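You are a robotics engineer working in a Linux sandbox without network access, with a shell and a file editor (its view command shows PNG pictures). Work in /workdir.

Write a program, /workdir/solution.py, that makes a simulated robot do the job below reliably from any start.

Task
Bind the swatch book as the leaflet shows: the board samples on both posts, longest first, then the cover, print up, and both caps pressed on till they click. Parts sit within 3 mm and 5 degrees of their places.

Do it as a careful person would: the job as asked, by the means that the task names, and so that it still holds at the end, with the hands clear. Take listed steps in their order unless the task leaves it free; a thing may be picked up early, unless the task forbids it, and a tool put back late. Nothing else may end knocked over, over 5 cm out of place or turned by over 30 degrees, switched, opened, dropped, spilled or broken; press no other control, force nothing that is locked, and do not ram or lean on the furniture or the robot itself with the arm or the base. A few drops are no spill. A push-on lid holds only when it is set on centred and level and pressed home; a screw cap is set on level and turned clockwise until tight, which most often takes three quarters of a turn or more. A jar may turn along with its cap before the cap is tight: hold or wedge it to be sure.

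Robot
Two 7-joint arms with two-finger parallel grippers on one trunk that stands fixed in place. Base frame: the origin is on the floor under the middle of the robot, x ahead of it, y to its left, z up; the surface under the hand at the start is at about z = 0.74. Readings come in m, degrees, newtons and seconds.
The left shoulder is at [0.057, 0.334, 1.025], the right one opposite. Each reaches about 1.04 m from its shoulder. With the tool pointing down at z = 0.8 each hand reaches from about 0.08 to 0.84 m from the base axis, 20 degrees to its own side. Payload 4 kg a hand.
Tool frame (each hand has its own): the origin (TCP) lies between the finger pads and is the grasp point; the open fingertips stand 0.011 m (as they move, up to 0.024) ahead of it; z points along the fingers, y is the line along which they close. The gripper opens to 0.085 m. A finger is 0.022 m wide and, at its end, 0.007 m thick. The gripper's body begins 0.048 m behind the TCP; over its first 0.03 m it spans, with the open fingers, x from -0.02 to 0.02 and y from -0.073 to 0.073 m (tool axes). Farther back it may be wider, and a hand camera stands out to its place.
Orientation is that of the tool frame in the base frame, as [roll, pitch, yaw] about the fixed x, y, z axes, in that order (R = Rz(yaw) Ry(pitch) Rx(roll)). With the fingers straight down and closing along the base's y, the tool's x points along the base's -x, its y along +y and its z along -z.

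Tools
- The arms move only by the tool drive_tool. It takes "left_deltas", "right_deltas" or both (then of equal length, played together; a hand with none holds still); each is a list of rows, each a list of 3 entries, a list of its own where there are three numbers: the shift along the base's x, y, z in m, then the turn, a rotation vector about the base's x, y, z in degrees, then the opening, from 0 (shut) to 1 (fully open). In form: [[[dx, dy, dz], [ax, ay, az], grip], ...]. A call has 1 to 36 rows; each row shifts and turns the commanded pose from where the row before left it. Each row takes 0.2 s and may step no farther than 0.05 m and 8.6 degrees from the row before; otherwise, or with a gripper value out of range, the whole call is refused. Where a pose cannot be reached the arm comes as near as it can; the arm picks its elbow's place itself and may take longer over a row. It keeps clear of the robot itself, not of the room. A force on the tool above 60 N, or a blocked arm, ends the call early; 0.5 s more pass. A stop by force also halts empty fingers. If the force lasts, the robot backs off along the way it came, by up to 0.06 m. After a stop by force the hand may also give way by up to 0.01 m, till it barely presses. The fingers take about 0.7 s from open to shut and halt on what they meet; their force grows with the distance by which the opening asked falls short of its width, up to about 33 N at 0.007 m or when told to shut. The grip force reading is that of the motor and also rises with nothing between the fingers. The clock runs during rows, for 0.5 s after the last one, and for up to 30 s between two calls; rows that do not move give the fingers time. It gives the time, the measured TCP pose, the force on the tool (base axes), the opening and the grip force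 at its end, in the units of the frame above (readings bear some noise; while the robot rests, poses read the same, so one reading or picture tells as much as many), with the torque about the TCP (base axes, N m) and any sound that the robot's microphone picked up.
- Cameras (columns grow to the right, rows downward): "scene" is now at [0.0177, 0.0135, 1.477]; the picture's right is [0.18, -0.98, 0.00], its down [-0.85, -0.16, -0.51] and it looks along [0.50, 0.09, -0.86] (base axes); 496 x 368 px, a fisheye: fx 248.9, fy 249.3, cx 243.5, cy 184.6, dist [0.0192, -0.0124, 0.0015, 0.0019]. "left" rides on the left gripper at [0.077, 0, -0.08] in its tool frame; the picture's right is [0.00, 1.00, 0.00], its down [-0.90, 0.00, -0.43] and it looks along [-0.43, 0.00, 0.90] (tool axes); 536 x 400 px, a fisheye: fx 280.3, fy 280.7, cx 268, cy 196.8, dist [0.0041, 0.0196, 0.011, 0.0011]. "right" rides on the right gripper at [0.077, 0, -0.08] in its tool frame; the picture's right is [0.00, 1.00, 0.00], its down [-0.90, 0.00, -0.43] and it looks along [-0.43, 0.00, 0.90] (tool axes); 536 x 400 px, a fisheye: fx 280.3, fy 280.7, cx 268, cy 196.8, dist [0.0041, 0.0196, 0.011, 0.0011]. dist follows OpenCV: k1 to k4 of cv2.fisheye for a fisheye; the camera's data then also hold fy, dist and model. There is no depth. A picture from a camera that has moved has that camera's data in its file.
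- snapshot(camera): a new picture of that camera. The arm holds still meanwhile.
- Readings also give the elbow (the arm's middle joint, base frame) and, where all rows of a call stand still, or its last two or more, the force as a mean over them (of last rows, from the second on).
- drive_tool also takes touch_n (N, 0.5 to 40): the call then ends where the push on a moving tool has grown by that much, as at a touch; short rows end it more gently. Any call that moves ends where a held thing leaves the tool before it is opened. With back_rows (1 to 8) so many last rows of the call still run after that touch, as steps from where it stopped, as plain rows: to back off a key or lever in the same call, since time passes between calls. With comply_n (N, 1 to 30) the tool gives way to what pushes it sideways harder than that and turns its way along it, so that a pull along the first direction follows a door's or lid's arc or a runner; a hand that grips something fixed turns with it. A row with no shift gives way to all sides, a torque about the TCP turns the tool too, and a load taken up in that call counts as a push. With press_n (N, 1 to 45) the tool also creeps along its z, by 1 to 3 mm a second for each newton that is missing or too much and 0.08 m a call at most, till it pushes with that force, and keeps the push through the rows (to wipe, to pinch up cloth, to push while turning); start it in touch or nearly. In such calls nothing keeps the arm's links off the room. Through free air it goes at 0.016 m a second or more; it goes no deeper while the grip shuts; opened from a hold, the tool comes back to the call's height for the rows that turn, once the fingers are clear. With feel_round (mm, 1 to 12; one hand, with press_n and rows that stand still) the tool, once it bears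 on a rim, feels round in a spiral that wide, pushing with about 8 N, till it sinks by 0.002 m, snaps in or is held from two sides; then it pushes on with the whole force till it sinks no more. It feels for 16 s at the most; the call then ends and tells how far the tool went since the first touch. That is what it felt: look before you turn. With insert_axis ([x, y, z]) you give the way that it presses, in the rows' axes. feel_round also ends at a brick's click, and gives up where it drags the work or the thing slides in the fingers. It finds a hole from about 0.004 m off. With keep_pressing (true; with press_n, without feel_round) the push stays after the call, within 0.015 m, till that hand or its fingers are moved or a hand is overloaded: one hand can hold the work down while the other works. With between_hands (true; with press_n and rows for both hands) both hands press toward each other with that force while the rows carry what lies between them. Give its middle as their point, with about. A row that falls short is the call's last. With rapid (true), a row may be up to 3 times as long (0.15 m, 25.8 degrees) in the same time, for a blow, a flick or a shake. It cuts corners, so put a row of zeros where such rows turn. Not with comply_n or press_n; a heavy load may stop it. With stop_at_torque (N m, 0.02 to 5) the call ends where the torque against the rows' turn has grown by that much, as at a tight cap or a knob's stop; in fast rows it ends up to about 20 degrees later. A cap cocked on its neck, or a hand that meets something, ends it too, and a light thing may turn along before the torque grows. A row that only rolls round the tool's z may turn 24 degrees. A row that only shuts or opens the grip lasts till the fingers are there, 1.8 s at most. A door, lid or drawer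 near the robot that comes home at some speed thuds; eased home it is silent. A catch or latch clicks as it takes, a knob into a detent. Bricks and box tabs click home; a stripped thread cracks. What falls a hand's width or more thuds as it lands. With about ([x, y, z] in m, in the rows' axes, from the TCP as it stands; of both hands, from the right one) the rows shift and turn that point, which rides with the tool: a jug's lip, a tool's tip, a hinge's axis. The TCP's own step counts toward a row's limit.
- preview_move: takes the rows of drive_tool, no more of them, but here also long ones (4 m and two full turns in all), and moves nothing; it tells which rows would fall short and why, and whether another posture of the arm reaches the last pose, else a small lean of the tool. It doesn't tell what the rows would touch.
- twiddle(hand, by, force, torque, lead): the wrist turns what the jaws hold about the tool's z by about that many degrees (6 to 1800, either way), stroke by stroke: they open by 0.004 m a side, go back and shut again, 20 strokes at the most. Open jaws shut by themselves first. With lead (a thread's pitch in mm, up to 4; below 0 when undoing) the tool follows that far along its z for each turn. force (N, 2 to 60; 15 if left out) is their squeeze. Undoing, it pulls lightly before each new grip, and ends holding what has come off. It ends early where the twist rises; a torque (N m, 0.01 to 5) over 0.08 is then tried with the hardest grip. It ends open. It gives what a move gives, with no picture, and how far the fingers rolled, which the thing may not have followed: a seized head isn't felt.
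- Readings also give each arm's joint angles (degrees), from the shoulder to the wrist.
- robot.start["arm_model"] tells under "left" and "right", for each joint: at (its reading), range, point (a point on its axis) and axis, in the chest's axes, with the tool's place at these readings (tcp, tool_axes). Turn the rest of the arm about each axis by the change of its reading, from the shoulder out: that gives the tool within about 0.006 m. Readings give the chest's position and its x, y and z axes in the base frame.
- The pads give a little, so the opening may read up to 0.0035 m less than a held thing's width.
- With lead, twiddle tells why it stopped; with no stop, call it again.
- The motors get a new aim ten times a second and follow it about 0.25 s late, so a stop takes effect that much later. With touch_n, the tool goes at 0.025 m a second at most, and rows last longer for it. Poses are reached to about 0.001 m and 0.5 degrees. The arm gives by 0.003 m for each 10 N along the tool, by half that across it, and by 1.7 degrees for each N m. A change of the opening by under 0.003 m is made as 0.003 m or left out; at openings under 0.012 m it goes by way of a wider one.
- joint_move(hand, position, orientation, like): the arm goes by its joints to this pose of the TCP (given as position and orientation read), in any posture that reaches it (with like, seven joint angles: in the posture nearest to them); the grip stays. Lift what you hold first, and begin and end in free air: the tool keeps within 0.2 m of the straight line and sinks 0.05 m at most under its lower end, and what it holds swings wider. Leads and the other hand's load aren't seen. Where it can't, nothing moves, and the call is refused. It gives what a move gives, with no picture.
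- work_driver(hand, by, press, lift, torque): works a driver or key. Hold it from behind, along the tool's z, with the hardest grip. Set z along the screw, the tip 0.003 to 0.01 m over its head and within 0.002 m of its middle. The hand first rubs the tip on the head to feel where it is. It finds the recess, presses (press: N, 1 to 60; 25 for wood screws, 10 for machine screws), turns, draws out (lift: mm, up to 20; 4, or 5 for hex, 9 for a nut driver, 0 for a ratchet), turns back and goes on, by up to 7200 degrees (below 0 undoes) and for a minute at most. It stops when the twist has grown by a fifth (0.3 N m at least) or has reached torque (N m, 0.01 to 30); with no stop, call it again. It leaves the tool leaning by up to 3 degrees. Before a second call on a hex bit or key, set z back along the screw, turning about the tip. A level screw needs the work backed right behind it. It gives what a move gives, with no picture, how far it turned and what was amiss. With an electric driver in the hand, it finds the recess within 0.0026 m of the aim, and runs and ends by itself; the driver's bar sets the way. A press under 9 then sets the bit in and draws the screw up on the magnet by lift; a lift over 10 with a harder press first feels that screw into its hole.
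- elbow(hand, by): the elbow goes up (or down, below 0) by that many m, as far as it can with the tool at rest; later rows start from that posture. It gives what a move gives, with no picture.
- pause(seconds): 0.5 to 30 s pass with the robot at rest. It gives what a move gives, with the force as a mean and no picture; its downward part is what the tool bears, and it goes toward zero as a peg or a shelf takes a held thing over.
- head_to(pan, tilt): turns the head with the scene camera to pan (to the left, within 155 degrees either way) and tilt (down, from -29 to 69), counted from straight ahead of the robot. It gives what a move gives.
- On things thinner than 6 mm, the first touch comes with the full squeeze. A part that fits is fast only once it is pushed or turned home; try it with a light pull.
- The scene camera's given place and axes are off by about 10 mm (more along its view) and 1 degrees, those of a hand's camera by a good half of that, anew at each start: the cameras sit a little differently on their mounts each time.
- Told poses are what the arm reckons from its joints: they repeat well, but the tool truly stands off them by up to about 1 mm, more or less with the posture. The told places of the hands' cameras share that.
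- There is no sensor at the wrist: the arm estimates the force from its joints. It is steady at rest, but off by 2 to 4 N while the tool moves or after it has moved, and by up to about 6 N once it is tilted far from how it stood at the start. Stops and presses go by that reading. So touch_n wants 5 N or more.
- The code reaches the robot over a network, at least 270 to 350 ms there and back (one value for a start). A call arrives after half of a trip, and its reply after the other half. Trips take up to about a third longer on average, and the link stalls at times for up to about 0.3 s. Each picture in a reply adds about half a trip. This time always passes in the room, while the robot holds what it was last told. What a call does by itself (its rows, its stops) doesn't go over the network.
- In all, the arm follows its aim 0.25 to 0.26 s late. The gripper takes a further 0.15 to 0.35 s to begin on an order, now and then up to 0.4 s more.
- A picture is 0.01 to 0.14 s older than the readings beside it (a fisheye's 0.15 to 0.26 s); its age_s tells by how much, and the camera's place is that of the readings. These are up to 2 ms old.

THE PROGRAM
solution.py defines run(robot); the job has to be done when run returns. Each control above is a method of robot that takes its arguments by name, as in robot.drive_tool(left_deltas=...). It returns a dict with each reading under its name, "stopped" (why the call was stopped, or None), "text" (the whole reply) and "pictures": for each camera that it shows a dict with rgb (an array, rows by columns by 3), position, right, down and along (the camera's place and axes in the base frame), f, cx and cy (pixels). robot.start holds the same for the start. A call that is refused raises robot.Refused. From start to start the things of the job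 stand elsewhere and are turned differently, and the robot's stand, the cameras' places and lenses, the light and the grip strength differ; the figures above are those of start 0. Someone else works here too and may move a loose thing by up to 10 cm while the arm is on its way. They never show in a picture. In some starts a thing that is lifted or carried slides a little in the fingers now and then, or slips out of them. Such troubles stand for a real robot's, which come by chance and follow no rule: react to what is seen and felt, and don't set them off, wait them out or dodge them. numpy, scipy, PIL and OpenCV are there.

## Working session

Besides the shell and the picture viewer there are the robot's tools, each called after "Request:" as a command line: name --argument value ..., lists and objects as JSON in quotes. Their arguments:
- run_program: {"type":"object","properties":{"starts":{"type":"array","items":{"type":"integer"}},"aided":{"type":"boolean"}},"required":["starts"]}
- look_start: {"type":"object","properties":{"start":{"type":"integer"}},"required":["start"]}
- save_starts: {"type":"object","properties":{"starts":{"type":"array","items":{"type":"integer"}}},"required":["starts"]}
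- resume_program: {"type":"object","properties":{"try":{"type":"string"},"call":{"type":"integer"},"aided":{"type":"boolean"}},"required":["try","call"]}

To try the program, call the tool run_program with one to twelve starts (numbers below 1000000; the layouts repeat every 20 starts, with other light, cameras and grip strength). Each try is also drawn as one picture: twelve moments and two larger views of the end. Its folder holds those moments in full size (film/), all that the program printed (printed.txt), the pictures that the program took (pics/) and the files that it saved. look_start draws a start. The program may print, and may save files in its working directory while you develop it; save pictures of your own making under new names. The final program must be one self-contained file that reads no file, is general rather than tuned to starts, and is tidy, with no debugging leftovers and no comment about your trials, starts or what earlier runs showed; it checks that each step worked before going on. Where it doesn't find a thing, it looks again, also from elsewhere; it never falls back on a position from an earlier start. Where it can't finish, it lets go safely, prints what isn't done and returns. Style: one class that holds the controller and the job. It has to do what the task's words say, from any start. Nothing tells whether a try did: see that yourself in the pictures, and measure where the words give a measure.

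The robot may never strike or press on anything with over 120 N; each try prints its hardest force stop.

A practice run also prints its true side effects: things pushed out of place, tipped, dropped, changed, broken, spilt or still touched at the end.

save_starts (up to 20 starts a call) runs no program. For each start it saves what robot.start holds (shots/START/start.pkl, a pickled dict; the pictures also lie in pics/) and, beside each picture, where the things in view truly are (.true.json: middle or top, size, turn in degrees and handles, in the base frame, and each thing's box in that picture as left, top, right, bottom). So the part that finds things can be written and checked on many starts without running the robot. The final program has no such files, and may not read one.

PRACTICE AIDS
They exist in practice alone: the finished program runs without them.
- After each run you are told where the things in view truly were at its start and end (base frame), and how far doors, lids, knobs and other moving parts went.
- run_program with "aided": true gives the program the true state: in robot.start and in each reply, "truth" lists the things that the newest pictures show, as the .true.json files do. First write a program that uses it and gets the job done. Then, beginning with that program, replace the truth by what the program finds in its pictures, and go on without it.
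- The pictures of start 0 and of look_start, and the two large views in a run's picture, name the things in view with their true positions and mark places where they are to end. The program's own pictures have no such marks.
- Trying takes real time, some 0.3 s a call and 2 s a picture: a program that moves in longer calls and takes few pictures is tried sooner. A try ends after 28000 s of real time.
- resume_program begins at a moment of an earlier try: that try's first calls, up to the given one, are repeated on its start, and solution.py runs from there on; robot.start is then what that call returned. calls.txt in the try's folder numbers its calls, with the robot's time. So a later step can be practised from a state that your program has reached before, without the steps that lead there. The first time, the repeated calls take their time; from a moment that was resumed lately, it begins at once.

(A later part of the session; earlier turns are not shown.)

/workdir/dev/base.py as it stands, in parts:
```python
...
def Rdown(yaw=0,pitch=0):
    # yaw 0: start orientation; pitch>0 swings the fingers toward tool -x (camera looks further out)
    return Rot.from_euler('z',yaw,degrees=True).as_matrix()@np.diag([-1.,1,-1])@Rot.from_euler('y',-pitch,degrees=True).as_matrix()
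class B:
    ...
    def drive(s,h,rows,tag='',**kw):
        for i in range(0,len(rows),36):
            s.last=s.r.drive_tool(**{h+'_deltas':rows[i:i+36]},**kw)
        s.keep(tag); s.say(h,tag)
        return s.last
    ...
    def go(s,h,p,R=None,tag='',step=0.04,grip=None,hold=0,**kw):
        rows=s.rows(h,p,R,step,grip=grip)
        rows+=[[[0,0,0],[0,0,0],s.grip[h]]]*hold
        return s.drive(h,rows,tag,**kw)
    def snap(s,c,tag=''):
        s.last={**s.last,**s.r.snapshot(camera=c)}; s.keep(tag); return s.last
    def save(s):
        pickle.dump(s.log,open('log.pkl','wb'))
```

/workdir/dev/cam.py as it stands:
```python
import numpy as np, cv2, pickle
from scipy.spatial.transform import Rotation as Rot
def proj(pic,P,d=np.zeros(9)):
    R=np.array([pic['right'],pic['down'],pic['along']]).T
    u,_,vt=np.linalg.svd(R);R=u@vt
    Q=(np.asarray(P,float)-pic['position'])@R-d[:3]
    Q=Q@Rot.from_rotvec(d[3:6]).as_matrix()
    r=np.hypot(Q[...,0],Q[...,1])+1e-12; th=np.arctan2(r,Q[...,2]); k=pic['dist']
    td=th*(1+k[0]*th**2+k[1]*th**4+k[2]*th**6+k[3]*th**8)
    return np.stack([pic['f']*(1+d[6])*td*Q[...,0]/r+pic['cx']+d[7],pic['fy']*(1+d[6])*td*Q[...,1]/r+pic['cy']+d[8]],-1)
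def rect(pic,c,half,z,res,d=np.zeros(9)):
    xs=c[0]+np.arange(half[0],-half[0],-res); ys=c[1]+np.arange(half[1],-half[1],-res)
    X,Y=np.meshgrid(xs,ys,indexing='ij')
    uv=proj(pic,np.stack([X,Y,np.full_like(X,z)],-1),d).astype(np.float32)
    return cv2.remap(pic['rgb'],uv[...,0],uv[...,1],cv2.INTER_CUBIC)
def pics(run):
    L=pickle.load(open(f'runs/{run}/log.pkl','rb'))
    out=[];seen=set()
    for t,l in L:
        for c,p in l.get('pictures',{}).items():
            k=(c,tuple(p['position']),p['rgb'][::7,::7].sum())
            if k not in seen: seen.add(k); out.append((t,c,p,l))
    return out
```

View /workdir/dev/v/a.png

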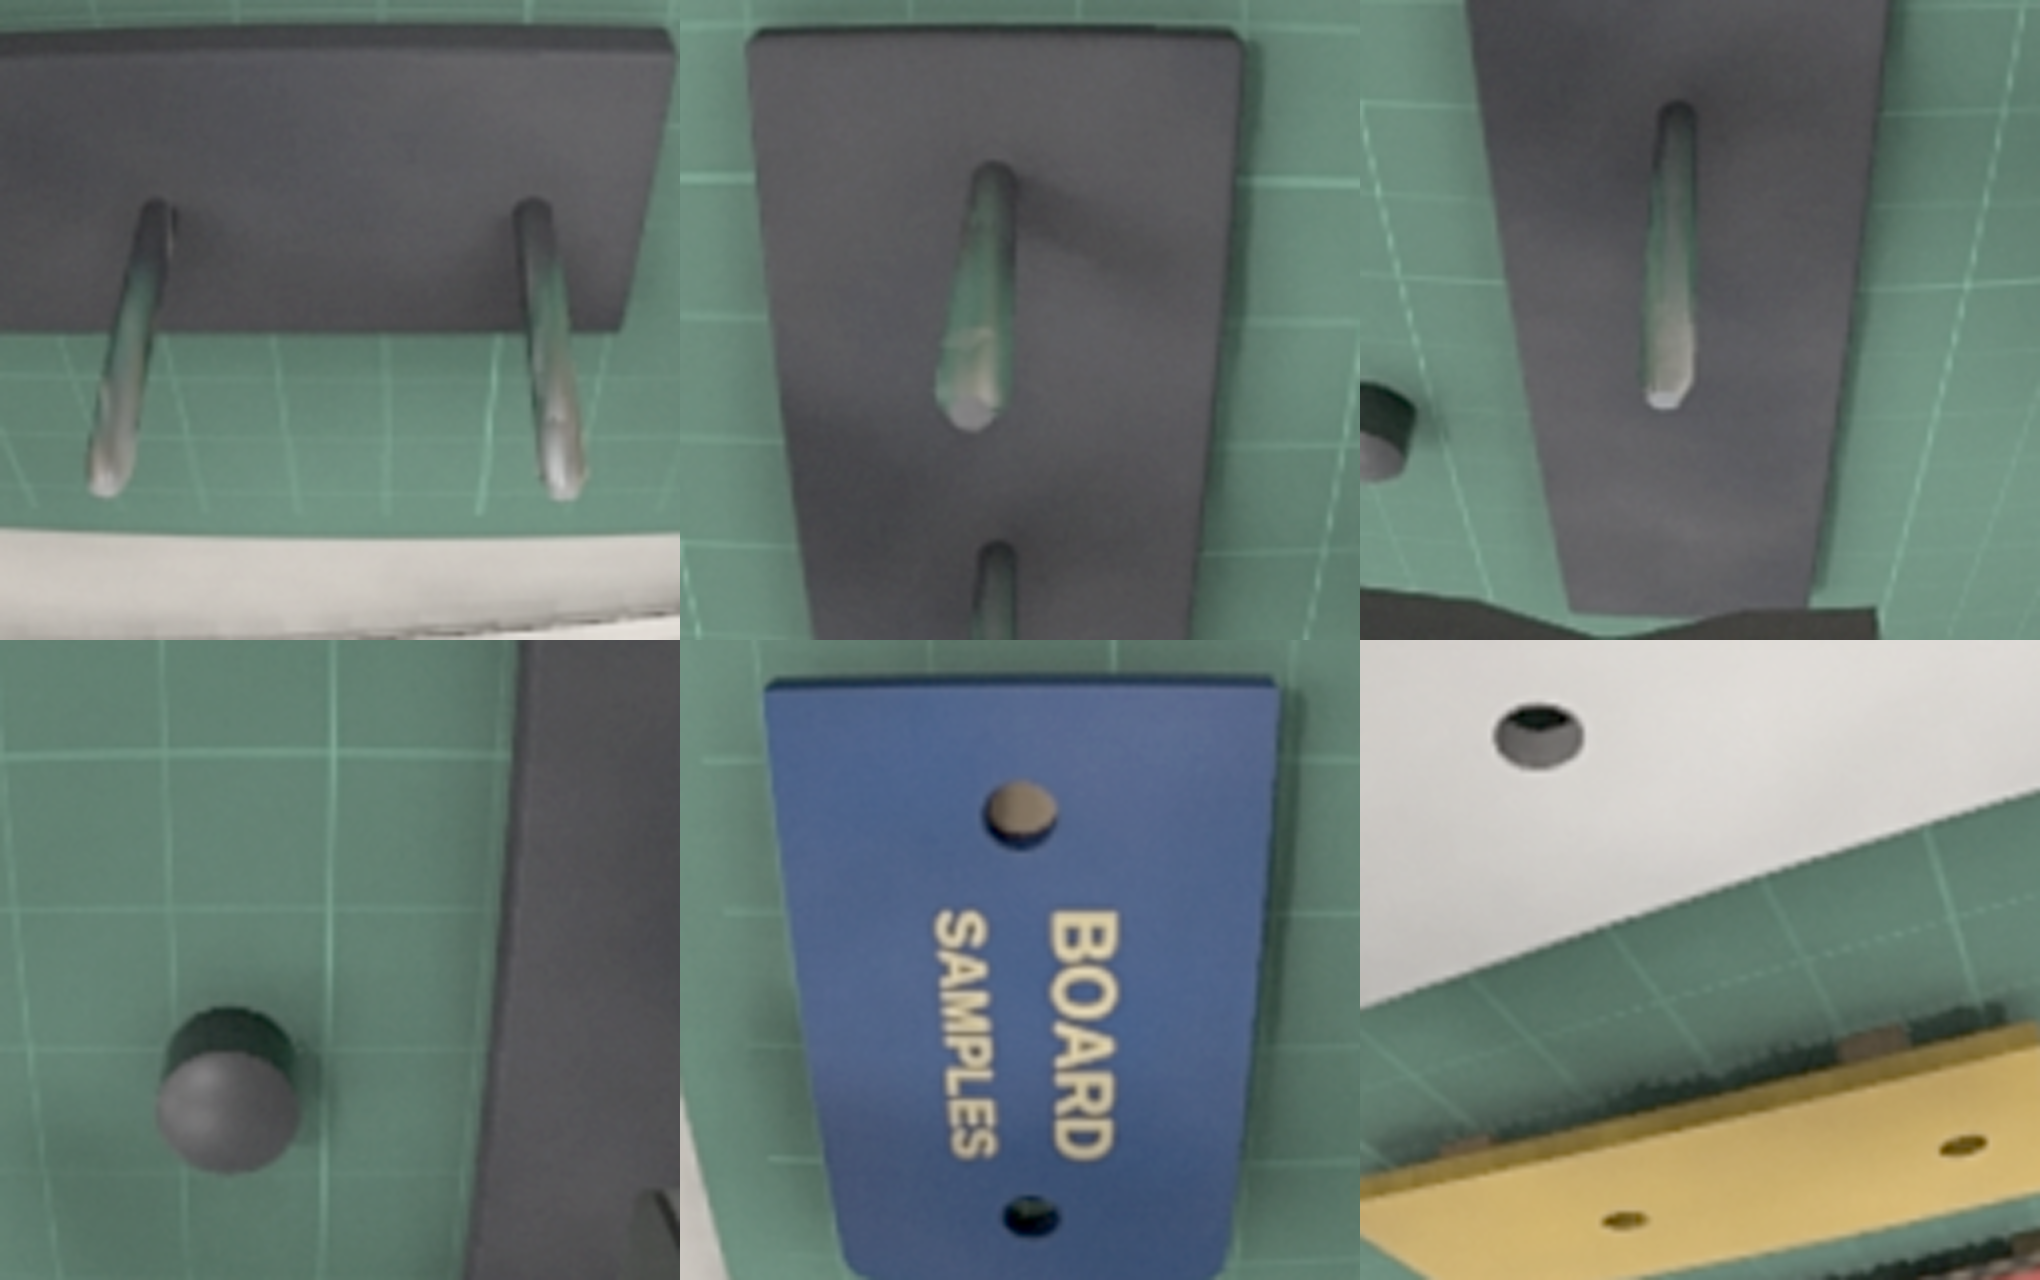

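```bash
cd /workdir; cat > dev/t.py <<'E'
import sys; sys.path.insert(0,'dev')
from cam import *
from PIL import Image
P=pics('003_start0')
a=rect(P[12][2],(0.497,-0.25),(0.035,0.07),0.76,0.0002)
b=rect(P[11][2],(0.387,0.03),(0.035,0.07),0.761,0.0002)
c=rect(P[4][2],(0.547,0.06),(0.035,0.07),0.754,0.0002)
d=rect(P[7][2],(0.547,0.06),(0.035,0.07),0.754,0.0002)
M=np.vstack([np.hstack([a,b]),np.hstack([c,d])]); M=(255*(M/255.)**0.6).astype(np.uint8)
M[::50,::5]=255; M[::5,::50]=255
Image.fromarray(M).save('dev/v/a.png')
E
python3 dev/t.py
```

```text
(no output)
```

View /workdir/dev/v/a.png

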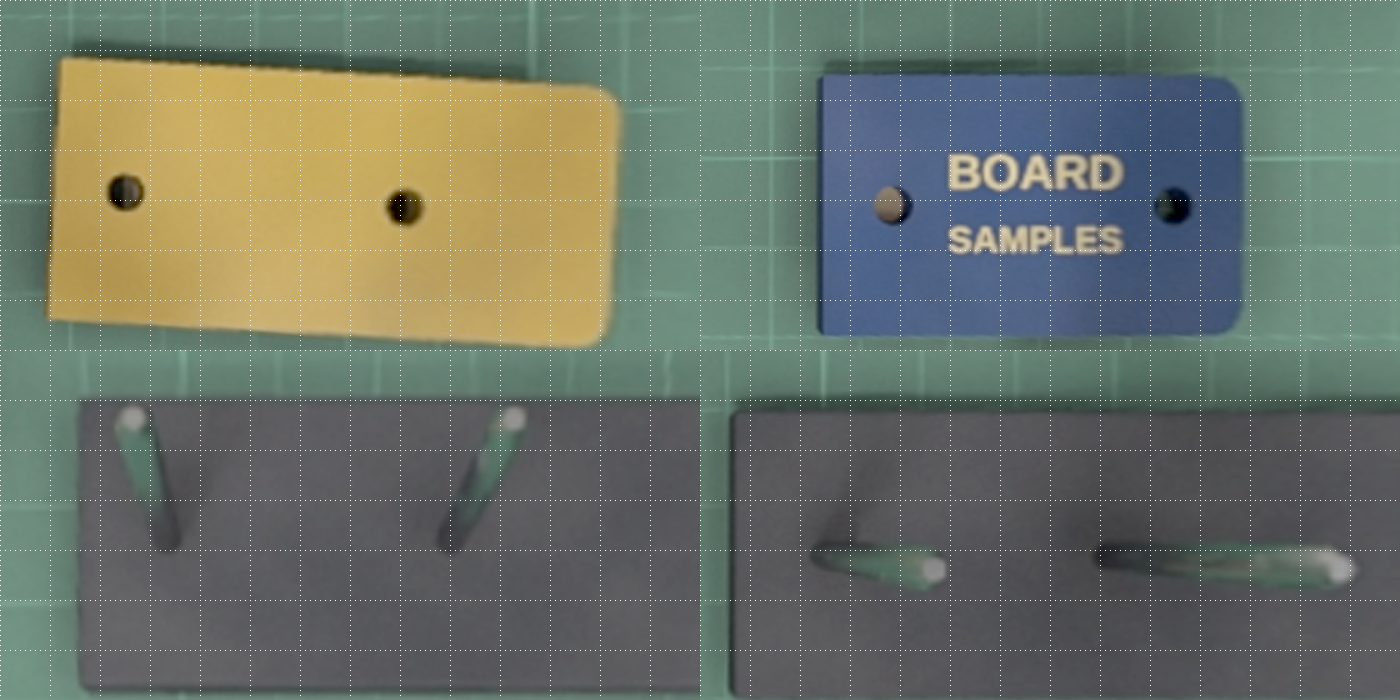

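```bash
cd /workdir; cat > dev/e2.py <<'E'
def run(robot):
    b=B(robot)
    Z=[0,0,0]
    def gs(h,p,R,tag,grip=None,hold=1):
        b.go(h,p,R,tag,hold=hold,grip=grip); b.snap(h,tag)
    def grip(h,g,tag='grip'):
        b.grip[h]=g; return b.drive(h,[[Z,Z,g]],tag)
    try:
        h='right'
        b.go('left',[0.42,0.45,1.04],None,'park')
        R=Rdown(-90)
        b.go(h,[0.45,-0.11,0.80],R,'over')
        for i in range(2): b.drive(h,[[Z,Z,1.]],'zero')
        for i in range(4): b.drive(h,[[[0.0004,0,0],Z,1.]],'dx')
        for i in range(4): b.drive(h,[[[0,-0.0004,0],Z,1.]],'dy')
        for i in range(3): b.drive(h,[[[-0.0004,0,0],Z,1.]],'-dx')
        for g in (1.,0.8,0.61,0.4,0.21,0.):
            b.go(h,[0.45,-0.11,0.785],R,'up',grip=g,hold=3)
            r=b.go(h,[0.45,-0.11,0.755],R,'touch',step=0.002,touch_n=6)
            print(r['text'].split('elbow')[-1][:400])
            b.drive(h,[[Z,Z,g]]*3,'hold')
            b.snap(h,'touch%.2f'%g)
            for i in range(2): b.drive(h,[[[0,0,-0.001],Z,g]]+[[Z,Z,g]]*2,'push')
        b.go(h,[0.45,-0.11,0.82],R,'up',grip=0,hold=3)
        # is the back loose?
        b.go(h,[0.50,-0.09,0.79],R,'pre')
        b.go(h,[0.50,-0.09,0.7745],R,'pre')
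        for i in range(8): 
            b.drive(h,[[[0.001,0,0],Z,0]]*2+[[Z,Z,0]]*2,'pushback',touch_n=8)
        b.go(h,[0.49,-0.09,0.83],R,'up');b.snap(h)
        print([t for t in b.last['truth'] if 'back' in t['name']] if isinstance(b.last['truth'],list) else b.last['truth'])
    finally:
        b.save()
E
cat dev/base.py dev/e2.py > solution.py
```

```text
(no output)
```

Request:
run_program --starts '[0]' --aided true

```text
start 0: the program ran to its end; ended at 96 s after 64 calls; force stops 0; side effects: none; picture: runs/004_start0/film.png
truly, at the start (base frame, m): honeycomb board sample middle [0.397, 0.25, 0.761], turned -88.0 degrees; double wall board sample middle [0.597, 0.25, 0.759], turned -92.0 degrees; foam board sample middle [0.397, -0.25, 0.758], turned -89.0 degrees; red flute board sample middle [0.597, -0.25, 0.758], turned -91.0 degrees; grey chip board sample middle [0.497, 0.25, 0.758], turned -87.0 degrees; gold foil board sample middle [0.497, -0.25, 0.758], turned -93.0 degrees; swatch book cover middle [0.387, 0.03, 0.758], turned -90.0 degrees; post cap middle [0.484, -0.043, 0.755], turned -152.0 degrees; post cap middle [0.355, -0.103, 0.755], turned -170.0 degrees; swatch book back middle [0.547, 0.0, 0.777], turned -90.0 degrees; swatch work board middle [0.497, 0.0, 0.748], turned -90.0 degrees; swatch book leaflet middle [0.827, -0.001, 0.873], turned -81.0 degrees
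truly, at the end (base frame, m): honeycomb board sample middle [0.397, 0.25, 0.761], turned -88.0 degrees; double wall board sample middle [0.597, 0.25, 0.759], turned -92.0 degrees; foam board sample middle [0.397, -0.25, 0.758], turned -89.0 degrees; red flute board sample middle [0.597, -0.25, 0.758], turned -91.0 degrees; grey chip board sample middle [0.497, 0.25, 0.758], turned -87.0 degrees; gold foil board sample middle [0.497, -0.25, 0.758], turned -93.0 degrees; swatch book cover middle [0.387, 0.03, 0.758], turned -90.0 degrees; post cap middle [0.484, -0.043, 0.755], turned -152.0 degrees; post cap middle [0.355, -0.103, 0.755], turned -170.0 degrees; swatch work board middle [0.497, 0.0, 0.748], turned -90.0 degrees; swatch book back middle [0.549, 0.0, 0.777], turned -89.0 degrees; swatch book leaflet middle [0.827, -0.001, 0.873], turned -81.0 degrees; yellow t-shirt middle [0.551, 0.709, 0.77], its own corners (two of the hem, then the upper outer ends) [[0.521, 0.697, 0.751], [0.546, 0.692, 0.741], [0.611, 0.624, 0.741], [0.527, 0.81, 0.742]], the middle of its top edge [0.597, 0.727, 0.742], 22% lying open
, 3.1] gap 0.0179 0.3 None []
44 push 67.7 [0.4499, -0.1097, 0.7722] [180.0, -0.2, 90.1] F [0.0, 1.1, 5.3] gap 0.0179 0.2 None []
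45 up 69.3 [0.4501, -0.1098, 0.7834] [179.8, 0.3, 90.1] F [0.5, 1.5, 0.4] gap 0.0 26.4 None []
46 touch 71.9 [0.4498, -0.1101, 0.7722] [179.8, 0.3, 90.1] F [0.8, 0.9, 1.3] gap 0.0 26.9 stopped in row 9 (right hand): the force on the tool changed by as much as was asked; the commanded pose now lies on the row's line, as far along as the tool got []
: [0.3169, -0.226, 1.3419]
right joints allow a turn about the tool's z of: [290.0, -170.0]
chest position: [0.0001, 0.0, 1.025]
chest axes: [[1.0, 0.0, 0.0], [0.0, 1.0, 0.0], [0.0, 0.0, 1.0]]
head pan, tilt: [10.4, 59.4]
stopped in row 9 (right hand): the force on the tool changed by as much as was asked; the commanded pose now lies on the row's line, as far along as the tool got
47 hold 73.4 [0.45, -0.1104, 0.7722] [179.8, -0.1, 89.7] F [1.0, 1.3, 0.1] gap 0.0 27.0 None []
49 push 75.4 [0.4501, -0.1103, 0.7721] [179.8, 0.0, 89.7] F [0.9, 1.4, 2.7] gap 0.0 27.1 None []
50 push 76.8 [0.4501, -0.1103, 0.7721] [179.8, 0.0, 89.7] F [0.3, 0.8, 5.0] gap 0.0 27.0 None []
51 up 78.6 [0.4493, -0.1097, 0.8178] [180.0, 0.1, 90.2] F [0.5, 1.8, 1.5] gap 0.0 26.7 None []
52 pre 79.9 [0.5007, -0.0899, 0.7893] [-179.6, 0.2, 89.8] F [0.3, 0.8, 0.7] gap 0.0 26.9 None []
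53 pre 80.9 [0.5001, -0.0902, 0.7752] [179.7, -0.5, 90.3] F [1.5, 0.3, 0.9] gap 0.0 26.8 None []
54 pushback 82.8 [0.5018, -0.0901, 0.7752] [179.7, -0.5, 90.3] F [1.7, 0.2, 0.5] gap 0.0 26.7 None []
55 pushback 84.4 [0.5042, -0.0907, 0.7745] [179.7, -0.5, 90.2] F [0.6, -0.3, 0.3] gap 0.0 26.7 None []
56 pushback 86.0 [0.5061, -0.0903, 0.7749] [179.7, -0.5, 90.2] F [0.3, -0.1, 0.4] gap 0.0 26.6 None []
57 pushback 87.7 [0.5078, -0.0897, 0.775] [179.7, -0.5, 90.2] F [0.3, 0.2, 0.7] gap 0.0 26.2 None []
58 pushback 89.3 [0.51, -0.0897, 0.7752] [179.7, -0.5, 90.3] F [0.3, 0.3, 1.1] gap 0.0 26.6 None []
59 pushback 91.0 [0.5118, -0.0905, 0.7751] [179.7, -0.5, 90.2] F [0.2, 0.0, 1.1] gap 0.0 26.7 None []
60 pushback 92.6 [0.5135, -0.0901, 0.7754] [179.7, -0.5, 90.2] F [0.2, 0.3, 0.9] gap 0.0 26.7 None []
61 pushback 94.3 [0.5158, -0.0899, 0.7748] [179.7, -0.5, 90.3] F [0.2, 0.3, 0.7] gap 0.0 26.6 None []
62 up 95.5 [0.4895, -0.0906, 0.8306] [180.0, 0.0, 89.8] F [0.8, 1.6, 1.7] gap 0.0 26.3 None []
[{'name': 'swatch book back', 'centre': [0.549, 0.0, 0.777], 'size': [0.24, 0.058, 0.057], 'yaw': -89.0, 'tilt': 0, 'foot_top_z': [0.748, 0.805]}]
```

```bash
cd /workdir; cut -c1-330 runs/004_start0/printed.txt | grep -v '^chest\|^head\|^right joints'
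```

```text
0 park 1.7 [0.4196, 0.4496, 1.0405] [-179.7, 0.2, -179.9] F [-1.7, 2.0, -0.3] gap 0.0851 0.1 None []
1 over 5.0 [0.4487, -0.1093, 0.8002] [180.0, 0.1, 89.8] F [0.7, 2.3, 1.8] gap 0.0851 0.0 None []
2 zero 6.0 [0.4493, -0.1102, 0.8003] [179.9, 0.1, 90.0] F [0.9, 2.2, 1.0] gap 0.0851 0.0 None []
3 zero 7.1 [0.4493, -0.1102, 0.8003] [179.9, 0.1, 90.0] F [0.9, 2.2, 0.9] gap 0.0851 0.0 None []
4 dx 8.1 [0.4493, -0.1102, 0.8003] [179.9, 0.1, 90.0] F [0.8, 2.2, 0.9] gap 0.0851 0.0 None []
5 dx 9.1 [0.4505, -0.1101, 0.8004] [-180.0, 0.1, 90.0] F [1.2, 2.3, 1.0] gap 0.0851 0.1 None []
6 dx 10.2 [0.4504, -0.11, 0.8004] [179.9, 0.1, 90.0] F [1.2, 2.3, 1.0] gap 0.0851 0.2 None []
7 dx 11.2 [0.4511, -0.1098, 0.8005] [-180.0, 0.1, 90.0] F [1.3, 1.9, 0.9] gap 0.0851 0.1 None []
8 dy 12.3 [0.4511, -0.1098, 0.8004] [179.9, 0.1, 90.0] F [1.4, 2.1, 1.0] gap 0.0851 0.1 None []
9 dy 13.4 [0.4511, -0.1098, 0.8004] [179.9, 0.1, 90.0] F [1.4, 2.1, 1.0] gap 0.0851 0.1 None []
10 dy 14.4 [0.4505, -0.1108, 0.8004] [179.9, 0.1, 90.0] F [1.9, 1.8, 1.0] gap 0.0851 0.0 None []
11 dy 15.4 [0.4504, -0.1107, 0.8004] [179.9, 0.1, 90.0] F [1.8, 1.8, 1.0] gap 0.0851 0.1 None []
12 -dx 16.5 [0.4504, -0.1107, 0.8004] [179.9, 0.1, 90.0] F [1.8, 1.8, 1.0] gap 0.0851 0.1 None []
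13 -dx 17.5 [0.4504, -0.1107, 0.8004] [179.9, 0.1, 90.0] F [1.8, 1.7, 1.0] gap 0.0851 0.1 None []
14 -dx 18.6 [0.4493, -0.1111, 0.8004] [179.9, 0.1, 90.0] F [1.9, 1.5, 1.0] gap 0.0851 0.1 None []
15 up 20.3 [0.4503, -0.1105, 0.7851] [179.9, 0.1, 90.0] F [2.6, 1.8, 0.6] gap 0.0851 0.0 None []
16 touch 24.4 [0.4498, -0.1096, 0.7586] [-180.0, 0.1, 90.0] F [0.5, 2.1, 2.1] gap 0.0851 0.1 stopped in row 16 (right hand): the force on the tool changed by as much as was asked; the commanded pose now lies on the row's line, as far along as the tool got []
: [0.323, -0.22, 1.334]
stopped in row 16 (right hand): the force on the tool changed by as much as was asked; the commanded pose now lies on the row's line, as far along as the tool got
17 hold 25.8 [0.4498, -0.1096, 0.7587] [-180.0, 0.1, 90.0] F [0.4, 2.1, 1.8] gap 0.0851 0.0 None []
19 push 27.9 [0.4499, -0.1095, 0.7586] [-180.0, 0.0, 90.0] F [0.3, 1.9, 4.1] gap 0.0851 0.0 None []
20 push 29.5 [0.4499, -0.1095, 0.7586] [-180.0, 0.0, 90.0] F [-0.3, 1.5, 6.4] gap 0.0851 0.2 None []
21 up 31.2 [0.4502, -0.1106, 0.7834] [-179.9, 0.0, 90.1] F [0.5, 1.4, -0.5] gap 0.0685 0.0 None []
22 touch 34.5 [0.4503, -0.1102, 0.7648] [-180.0, 0.0, 90.1] F [0.5, 0.4, 1.5] gap 0.0685 0.0 stopped in row 12 (right hand): the force on the tool changed by as much as was asked; the commanded pose now lies on the row's line, as far along as the tool got []
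: [0.3211, -0.2241, 1.3371]
stopped in row 12 (right hand): the force on the tool changed by as much as was asked; the commanded pose now lies on the row's line, as far along as the tool got
23 hold 36.0 [0.4504, -0.1102, 0.7648] [-180.0, 0.0, 90.1] F [0.6, 0.3, 1.3] gap 0.0685 0.1 None []
25 push 37.9 [0.4504, -0.1102, 0.7647] [-180.0, 0.0, 90.1] F [0.4, 0.1, 3.5] gap 0.0685 0.4 None []
26 push 39.4 [0.4505, -0.1102, 0.7647] [-180.0, 0.0, 90.1] F [0.0, -0.3, 5.5] gap 0.0685 0.5 None []
27 up 41.2 [0.4496, -0.1106, 0.7826] [-179.9, 0.0, 89.7] F [0.3, 1.2, 0.4] gap 0.0518 0.1 None []
28 touch 44.2 [0.4503, -0.1101, 0.7687] [-179.9, 0.0, 89.7] F [0.1, 0.5, 0.6] gap 0.0525 0.2 stopped in row 10 (right hand): the force on the tool changed by as much as was asked; the commanded pose now lies on the row's line, as far along as the tool got []
: [0.3189, -0.225, 1.339]
stopped in row 10 (right hand): the force on the tool changed by as much as was asked; the commanded pose now lies on the row's line, as far along as the tool got
29 hold 45.6 [0.4503, -0.1102, 0.7687] [-179.9, 0.0, 89.7] F [0.0, 0.6, 0.3] gap 0.0518 0.1 None []
31 push 47.5 [0.4503, -0.1102, 0.7686] [180.0, 0.0, 89.7] F [-0.4, 0.2, 2.4] gap 0.0525 0.2 None []
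32 push 49.0 [0.4503, -0.1102, 0.7686] [180.0, 0.0, 89.7] F [-0.8, -0.1, 4.5] gap 0.0525 0.3 None []
33 up 50.7 [0.4493, -0.1105, 0.783] [-179.9, 0.1, 90.1] F [0.1, 1.4, 0.5] gap 0.0336 0.1 None []
34 touch 53.3 [0.4499, -0.1104, 0.7711] [-179.9, 0.0, 90.1] F [0.0, 1.6, 2.1] gap 0.0336 0.1 stopped in row 9 (right hand): the force on the tool changed by as much as was asked; the commanded pose now lies on the row's line, as far along as the tool got []
: [0.3179, -0.2272, 1.3411]
stopped in row 9 (right hand): the force on the tool changed by as much as was asked; the commanded pose now lies on the row's line, as far along as the tool got
35 hold 54.8 [0.4499, -0.1103, 0.7711] [-179.9, 0.1, 90.1] F [0.2, 1.8, 1.3] gap 0.0336 0.0 None []
37 push 56.8 [0.4499, -0.1104, 0.7711] [-180.0, 0.0, 90.1] F [-0.3, 1.6, 3.6] gap 0.0336 0.1 None []
38 push 58.2 [0.4499, -0.1104, 0.7711] [-180.0, 0.0, 90.1] F [-0.8, 1.2, 5.8] gap 0.0336 0.1 None []
39 up 60.4 [0.4497, -0.11, 0.7827] [180.0, -0.4, 90.0] F [-0.1, 2.1, 0.1] gap 0.0179 0.1 None []
40 touch 62.8 [0.45, -0.1097, 0.7723] [180.0, -0.4, 90.1] F [1.1, 1.8, 1.0] gap 0.0179 0.0 stopped in row 8 (right hand): the force on the tool changed by as much as was asked; the commanded pose now lies on the row's line, as far along as the tool got []
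: [0.3179, -0.2289, 1.3419]
stopped in row 8 (right hand): the force on the tool changed by as much as was asked; the commanded pose now lies on the row's line, as far along as the tool got
41 hold 64.3 [0.4498, -0.1098, 0.7723] [179.9, -0.3, 90.1] F [0.9, 1.6, 0.6] gap 0.0179 0.0 None []
43 push 66.2 [0.4499, -0.1097, 0.7722] [180.0, -0.3, 90.1] F [0.6, 1.4, 3.1] gap 0.0179 0.3 None []
44 push 67.7 [0.4499, -0.1097, 0.7722] [180.0, -0.2, 90.1] F [0.0, 1.1, 5.3] gap 0.0179 0.2 None []
45 up 69.3 [0.4501, -0.1098, 0.7834] [179.8, 0.3, 90.1] F [0.5, 1.5, 0.4] gap 0.0 26.4 None []
46 touch 71.9 [0.4498, -0.1101, 0.7722] [179.8, 0.3, 90.1] F [0.8, 0.9, 1.3] gap 0.0 26.9 stopped in row 9 (right hand): the force on the tool changed by as much as was asked; the commanded pose now lies on the row's line, as far along as the tool got []
: [0.3169, -0.226, 1.3419]
stopped in row 9 (right hand): the force on the tool changed by as much as was asked; the commanded pose now lies on the row's line, as far along as the tool got
47 hold 73.4 [0.45, -0.1104, 0.7722] [179.8, -0.1, 89.7] F [1.0, 1.3, 0.1] gap 0.0 27.0 None []
49 push 75.4 [0.4501, -0.1103, 0.7721] [179.8, 0.0, 89.7] F [0.9, 1.4, 2.7] gap 0.0 27.1 None []
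50 push 76.8 [0.4501, -0.1103, 0.7721] [179.8, 0.0, 89.7] F [0.3, 0.8, 5.0] gap 0.0 27.0 None []
51 up 78.6 [0.4493, -0.1097, 0.8178] [180.0, 0.1, 90.2] F [0.5, 1.8, 1.5] gap 0.0 26.7 None []
52 pre 79.9 [0.5007, -0.0899, 0.7893] [-179.6, 0.2, 89.8] F [0.3, 0.8, 0.7] gap 0.0 26.9 None []
53 pre 80.9 [0.5001, -0.0902, 0.7752] [179.7, -0.5, 90.3] F [1.5, 0.3, 0.9] gap 0.0 26.8 None []
54 pushback 82.8 [0.5018, -0.0901, 0.7752] [179.7, -0.5, 90.3] F [1.7, 0.2, 0.5] gap 0.0 26.7 None []
55 pushback 84.4 [0.5042, -0.0907, 0.7745] [179.7, -0.5, 90.2] F [0.6, -0.3, 0.3] gap 0.0 26.7 None []
56 pushback 86.0 [0.5061, -0.0903, 0.7749] [179.7, -0.5, 90.2] F [0.3, -0.1, 0.4] gap 0.0 26.6 None []
57 pushback 87.7 [0.5078, -0.0897, 0.775] [179.7, -0.5, 90.2] F [0.3, 0.2, 0.7] gap 0.0 26.2 None []
58 pushback 89.3 [0.51, -0.0897, 0.7752] [179.7, -0.5, 90.3] F [0.3, 0.3, 1.1] gap 0.0 26.6 None []
59 pushback 91.0 [0.5118, -0.0905, 0.7751] [179.7, -0.5, 90.2] F [0.2, 0.0, 1.1] gap 0.0 26.7 None []
60 pushback 92.6 [0.5135, -0.0901, 0.7754] [179.7, -0.5, 90.2] F [0.2, 0.3, 0.9] gap 0.0 26.7 None []
61 pushback 94.3 [0.5158, -0.0899, 0.7748] [179.7, -0.5, 90.3] F [0.2, 0.3, 0.7] gap 0.0 26.6 None []
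62 up 95.5 [0.4895, -0.0906, 0.8306] [180.0, 0.0, 89.8] F [0.8, 1.6, 1.7] gap 0.0 26.3 None []
[{'name': 'swatch book back', 'centre': [0.549, 0.0, 0.777], 'size': [0.24, 0.058, 0.057], 'yaw': -89.0, 'tilt': 0, 'foot_top_z': [0.748, 0.805]}]
```

```bash
cd /workdir; cat > dev/base.py <<'E'
import numpy as np, pickle, time
from scipy.spatial.transform import Rotation as Rot
Z=[0,0,0]
def Rdown(yaw=0,pitch=0):
    # yaw 0: start orientation; pitch>0 lowers the camera
    return Rot.from_euler('z',yaw,degrees=True).as_matrix()@np.diag([-1.,1,-1])@Rot.from_euler('y',-pitch,degrees=True).as_matrix()
def ext(g): return np.interp(g,[0,.018,.0336,.052,.0685,.0851],[.0242,.0243,.0231,.0207,.0168,.0106])
class B:
    def __init__(s,robot):
        s.r=robot; s.last=robot.start; s.log=[('start',robot.start)]; s.truth={}
        s.grip={h:s.last[h+'_finger_gap']/0.0851 for h in('left','right')}
        s.grip={h:min(1,g) for h,g in s.grip.items()}
        s.cmd={h:s.pose(h) for h in('left','right')}
        s.tr()
    def tr(s):
        T=s.last.get('truth',[])
        for t in T:
            if 'cap' not in t['name']: s.truth[t['name']]=t
        s.caps=[t for t in T if 'cap' in t['name']]
    def pose(s,h):
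        return np.array(s.last[h+'_position']),Rot.from_euler('xyz',s.last[h+'_orientation'],degrees=True).as_matrix()
    def rows(s,h,p,R=None,step=0.04,astep=8,grip=None):
        p0,R0=s.cmd[h]
        if p is None: p=p0
        if R is None: R=R0
        d=np.array(p)-p0; rv=np.degrees(Rot.from_matrix(R@R0.T).as_rotvec())
        n=max(1,int(np.ceil(max(np.linalg.norm(d)/step,np.linalg.norm(rv)/astep))))
        if grip is not None: s.grip[h]=grip
        s.cmd[h]=(np.array(p,float),R)
        return [[(d/n).tolist(),(rv/n).tolist(),s.grip[h]] for _ in range(n)]
    def drive(s,h,rows,tag='',**kw):
        for i in range(0,len(rows),36):
            s.last=s.r.drive_tool(**{h+'_deltas':rows[i:i+36]},**kw)
        p,R=s.pose(h)
        if s.last['stopped'] or 'press_n' in kw or np.linalg.norm(p-s.cmd[h][0])>0.003: s.cmd[h]=(p,R)
        s.keep(tag); s.say(h,tag)
        return s.last
    def say(s,h,tag):
        l=s.last
        extra=[x for x in l['text'].split('\n') if not x.startswith(('left_','right_','time','chest','head','left joints','right joints'))]
        print(len(s.log)-1,tag,l['time'],l[h+'_position'],l[h+'_orientation'],'F',l[h+'_wrist_force'],'gap',l[h+'_finger_gap'],l[h+'_gripper_force'],'J',[round(a) for a in l[h+'_joint angles']],[e[:150] for e in extra])
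    def keep(s,tag):
        s.log.append((tag,s.last))
    def go(s,h,p,R=None,tag='',step=0.04,grip=None,hold=0,**kw):
        rows=s.rows(h,p,R,step,grip=grip)
        rows+=[[Z,Z,s.grip[h]]]*hold
        return s.drive(h,rows,tag,**kw)
    def setgrip(s,h,gap,tag='grip'):
        s.grip[h]=gap/0.085; return s.drive(h,[[Z,Z,s.grip[h]]],tag)
    def snap(s,c,tag=''):
        s.last={**s.last,**s.r.snapshot(camera=c)}; s.keep(tag); s.tr(); return s.last
    def save(s):
        pickle.dump(s.log,open('log.pkl','wb'))
E
cat > dev/e3.py <<'E'
def run(robot):
    b=B(robot)
    def ax(t): a=np.radians(t['yaw']); return np.array([np.cos(a),np.sin(a),0])
    def show(n): t=b.truth[n]; print('   TRUE',n,t['centre'],t['yaw'],t['tilt'],t['foot_top_z'])
    try:
        caps=b.caps
        bk=b.truth['swatch book back']; c=np.array(bk['centre']); 
        park={'left':[0.42,c[1]+0.40,1.0],'right':[0.42,c[1]-0.40,1.0]}
        b.go('left',park['left'])
        for h,views in (('right',[(0,0,0.9),(0,-25,0.9),(-150,0,0.9),(-90,20,0.86)]),('left',[(0,0,0.9),(90,-25,0.9),(180,0,0.9),(270,15,0.86)])):
            s=1 if h=='left' else -1
            for yaw,pitch,z in views:
                R=Rdown(yaw,pitch); look=np.array([c[0]-0.05,c[1]+s*0.15,0.756]); cam_dir=R@np.array([-0.43,0,0.9])
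                p=look-cam_dir*0.24-R@np.array([0.077,0,-0.08])
                b.go(h,p,R,'cal'); b.snap(h,'cal')
            if h=='right': b.go(h,park[h],Rdown(-90))
        names=['honeycomb board sample','double wall board sample','foam board sample','red flute board sample','grey chip board sample','gold foil board sample','swatch book cover']
        top=0.754; cur='left'
        for n in names:
            t=b.truth[n]; h='left' if t['centre'][1]-c[1]>0.1 else 'right'
            if h!=cur: b.go(cur,park[cur],None,'park'); cur=h
            L,W,T=t['size']; g=np.array(t['centre'])-ax(t)*(L/2-0.042); R=Rdown(t['yaw'])
            zg=0.756-0.001+ext(0.052)
            b.go(h,[g[0],g[1],0.85],R,'over',grip=0.064/0.085)
            b.go(h,[g[0],g[1],0.81],R,'over'); b.snap(h,'pre:'+n)
            b.go(h,[g[0],g[1],zg],R,'down',step=0.005,touch_n=6)
            b.setgrip(h,0.049)
            b.go(h,[g[0],g[1],0.835],R,'lift',step=0.02)
            bk=b.truth['swatch book back']; m=np.array(bk['centre'])-ax(bk)*0.074; R=Rdown(bk['yaw'])
            v=m+ax(bk)*0.045+np.array([-0.05,0,0])
            b.go(h,[v[0],v[1],0.835],R,'view'); b.snap(h,'side:'+n)
            v=m+ax(bk)*0.075
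            b.go(h,[v[0],v[1],0.835],R,'view'); b.snap(h,'top:'+n); show(n); show('swatch book back')
            bk=b.truth['swatch book back']; m=np.array(bk['centre'])-ax(bk)*0.074; R=Rdown(bk['yaw'])
            b.go(h,[m[0],m[1],0.83],R,'hover'); b.snap(h,'hover:'+n); show(n)
            b.go(h,[m[0],m[1],top+ext(0.052)-0.002],R,'insert',step=0.005,touch_n=6)
            b.snap(h,'in:'+n); show(n)
            b.setgrip(h,0.064)
            b.go(h,[m[0],m[1],0.845],R,'up'); b.snap(h,'after:'+n); show(n); show('swatch book back')
            top+=T
        for k,cp in enumerate(caps):
            g=cp['centre']; R=Rdown(-90)
            b.go(h,[g[0],g[1],0.85],R,'over',grip=0.035/0.085)
            b.go(h,[g[0],g[1],0.80],R,'over'); b.snap(h,'precap')
            b.go(h,[g[0],g[1],cp['foot_top_z'][0]+0.004+0.0243],R,'down',step=0.005,touch_n=6)
            b.setgrip(h,0.0)
            b.go(h,[g[0],g[1],0.845],R,'lift',step=0.02); b.snap(h,'capheld')
            bk=b.truth['swatch book back']; m=np.array(bk['centre'])-ax(bk)*(0.046,0.102)[k]
            b.go(h,[m[0],m[1]-0.05,0.845],R,'view'); b.snap(h,'captop')
            b.go(h,[m[0],m[1],0.838],R,'hover'); b.snap(h,'caphover'); print(b.caps)
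            b.go(h,[m[0],m[1],top+0.0283-0.002],R,'insert',step=0.003,touch_n=6); b.snap(h,'capin'); print(b.caps)
            for i in range(6):
                b.drive(h,[[[0,0,-0.001],Z,0]]*2+[[Z,Z,0]]*2,'press')
            b.snap(h,'cappressed'); print(b.caps)
            b.cmd[h]=b.pose(h)
            b.drive(h,[[[0,0,0.004],Z,0]]*3,'relax'); b.cmd[h]=b.pose(h)
            b.setgrip(h,0.035)
            b.go(h,[m[0],m[1],0.86],R,'up'); b.snap(h,'aftercap'); print(b.caps)
    finally:
        b.save()
E
cat dev/base.py dev/e3.py > solution.py
```

```text
(no output)
```

Request:
run_program --starts '[0]' --aided true

```text
start 0: the program ran to its end; ended at 265 s after 188 calls; force stops 1, the hardest at 60 N; side effects: none; picture: runs/005_start0/film.png
truly, at the start (base frame, m): honeycomb board sample middle [0.397, 0.25, 0.761], turned -88.0 degrees; double wall board sample middle [0.597, 0.25, 0.759], turned -92.0 degrees; foam board sample middle [0.397, -0.25, 0.758], turned -89.0 degrees; red flute board sample middle [0.597, -0.25, 0.758], turned -91.0 degrees; grey chip board sample middle [0.497, 0.25, 0.758], turned -87.0 degrees; gold foil board sample middle [0.497, -0.25, 0.758], turned -93.0 degrees; swatch book cover middle [0.387, 0.03, 0.758], turned -90.0 degrees; post cap middle [0.484, -0.043, 0.755], turned -152.0 degrees; post cap middle [0.355, -0.103, 0.755], turned -170.0 degrees; swatch book back middle [0.547, 0.0, 0.777], turned -90.0 degrees; swatch work board middle [0.497, 0.0, 0.748], turned -90.0 degrees; swatch book leaflet middle [0.827, -0.001, 0.873], turned -81.0 degrees
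truly, at the end (base frame, m): honeycomb board sample middle [0.548, 0.002, 0.761], turned -90.0 degrees; double wall board sample middle [0.548, 0.013, 0.769], turned -90.0 degrees; foam board sample middle [0.55, 0.027, 0.775], turned -88.0 degrees; red flute board sample middle [0.549, 0.039, 0.78], turned -87.0 degrees; grey chip board sample middle [0.549, 0.05, 0.783], turned -88.0 degrees; gold foil board sample middle [0.549, 0.062, 0.787], turned -88.0 degrees; swatch book cover middle [0.548, 0.076, 0.792], turned -88.0 degrees; post cap middle [0.548, 0.048, 0.804], turned -152.0 degrees; post cap middle [0.546, 0.104, 0.805], turned -170.0 degrees; swatch book back middle [0.55, 0.002, 0.777], turned -88.0 degrees; swatch work board middle [0.498, 0.0, 0.748], turned -90.0 degrees; swatch book leaflet middle [0.827, -0.001, 0.873], turned -81.0 degrees; yellow t-shirt middle [0.551, 0.709, 0.77], its own corners (two of the hem, then the upper outer ends) [[0.521, 0.697, 0.751], [0.546, 0.692, 0.741], [0.611, 0.624, 0.741], [0.527, 0.81, 0.742]], the middle of its top edge [0.597, 0.727, 0.742], 22% lying open
n row 7 (right hand): the force on the tool changed by as much as was asked; the commanded pose now lies on the row's line, as far along as t"]
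[{'name': 'post cap', 'centre': [0.548, 0.047, 0.804], 'size': [0.018, 0.018, 0.015], 'yaw': -152.0, 'tilt': 0, 'foot_top_z': [0.796, 0.811]}, {'name': 'post cap', 'centre': [0.547, 0.103, 0.805], 'size': [0.018, 0.018, 0.015], 'yaw': -170.0, 'tilt': 0, 'foot_top_z': [0.797, 0.812]}]
178 press 251.5 [0.5469, 0.1036, 0.8271] [180.0, 0.1, 90.2] F [-0.9, -0.6, 4.1] gap 0.0176 33.1 J [38, 59, -10, 52, 9, 70, 44] ['stops so far: 1, the hardest at 60 N']
179 press 253.1 [0.547, 0.1037, 0.827] [180.0, 0.1, 90.2] F [-1.6, -1.4, 6.8] gap 0.0176 32.5 J [38, 59, -10, 52, 9, 70, 44] ['stops so far: 1, the hardest at 60 N']
180 press 254.8 [0.547, 0.1038, 0.827] [179.8, 0.0, 90.2] F [-1.2, -1.5, 9.0] gap 0.0176 33.2 J [38, 59, -10, 52, 9, 70, 44] ['stops so far: 1, the hardest at 60 N']
181 press 256.4 [0.5471, 0.104, 0.827] [179.8, 0.0, 90.2] F [-1.8, -2.2, 11.7] gap 0.0176 32.7 J [38, 59, -10, 52, 9, 70, 44] ['stops so far: 1, the hardest at 60 N']
182 press 258.1 [0.5474, 0.1041, 0.8268] [179.8, 0.0, 90.2] F [-2.7, -2.9, 14.3] gap 0.0176 32.8 J [38, 59, -10, 52, 9, 70, 44] ['stops so far: 1, the hardest at 60 N']
183 press 259.7 [0.5477, 0.1044, 0.8268] [179.7, 0.0, 90.2] F [-3.3, -3.5, 17.1] gap 0.0176 33.2 J [38, 59, -10, 52, 9, 70, 44] ['stops so far: 1, the hardest at 60 N']
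[{'name': 'post cap', 'centre': [0.549, 0.048, 0.804], 'size': [0.018, 0.018, 0.015], 'yaw': -153.0, 'tilt': 0, 'foot_top_z': [0.796, 0.811]}, {'name': 'post cap', 'centre': [0.548, 0.104, 0.804], 'size': [0.018, 0.018, 0.015], 'yaw': -170.0, 'tilt': 0, 'foot_top_z': [0.797, 0.812]}]
185 relax 261.8 [0.5466, 0.1039, 0.8271] [-180.0, 0.1, 90.2] F [0.6, 1.1, 1.6] gap 0.0176 33.1 J [38, 59, -10, 52, 9, 70, 44] ['stops so far: 1, the hardest at 60 N']
186 grip 263.2 [0.5464, 0.1039, 0.8271] [-180.0, 0.1, 90.2] F [-0.1, 0.8, 0.9] gap 0.0349 0.1 J [38, 59, -10, 52, 9, 70, 44] ['stops so far: 1, the hardest at 60 N']
187 up 264.3 [0.546, 0.1028, 0.8597] [-180.0, 0.1, 90.2] F [0.0, 1.6, -0.5] gap 0.0349 0.1 J [38, 57, -10, 50, 9, 74, 44] ['stops so far: 1, the hardest at 60 N']
[{'name': 'post cap', 'centre': [0.548, 0.048, 0.804], 'size': [0.018, 0.018, 0.015], 'yaw': -152.0, 'tilt': 0, 'foot_top_z': [0.796, 0.811]}, {'name': 'post cap', 'centre': [0.546, 0.104, 0.805], 'size': [0.018, 0.018, 0.015], 'yaw': -170.0, 'tilt': 0, 'foot_top_z': [0.797, 0.812]}]
```

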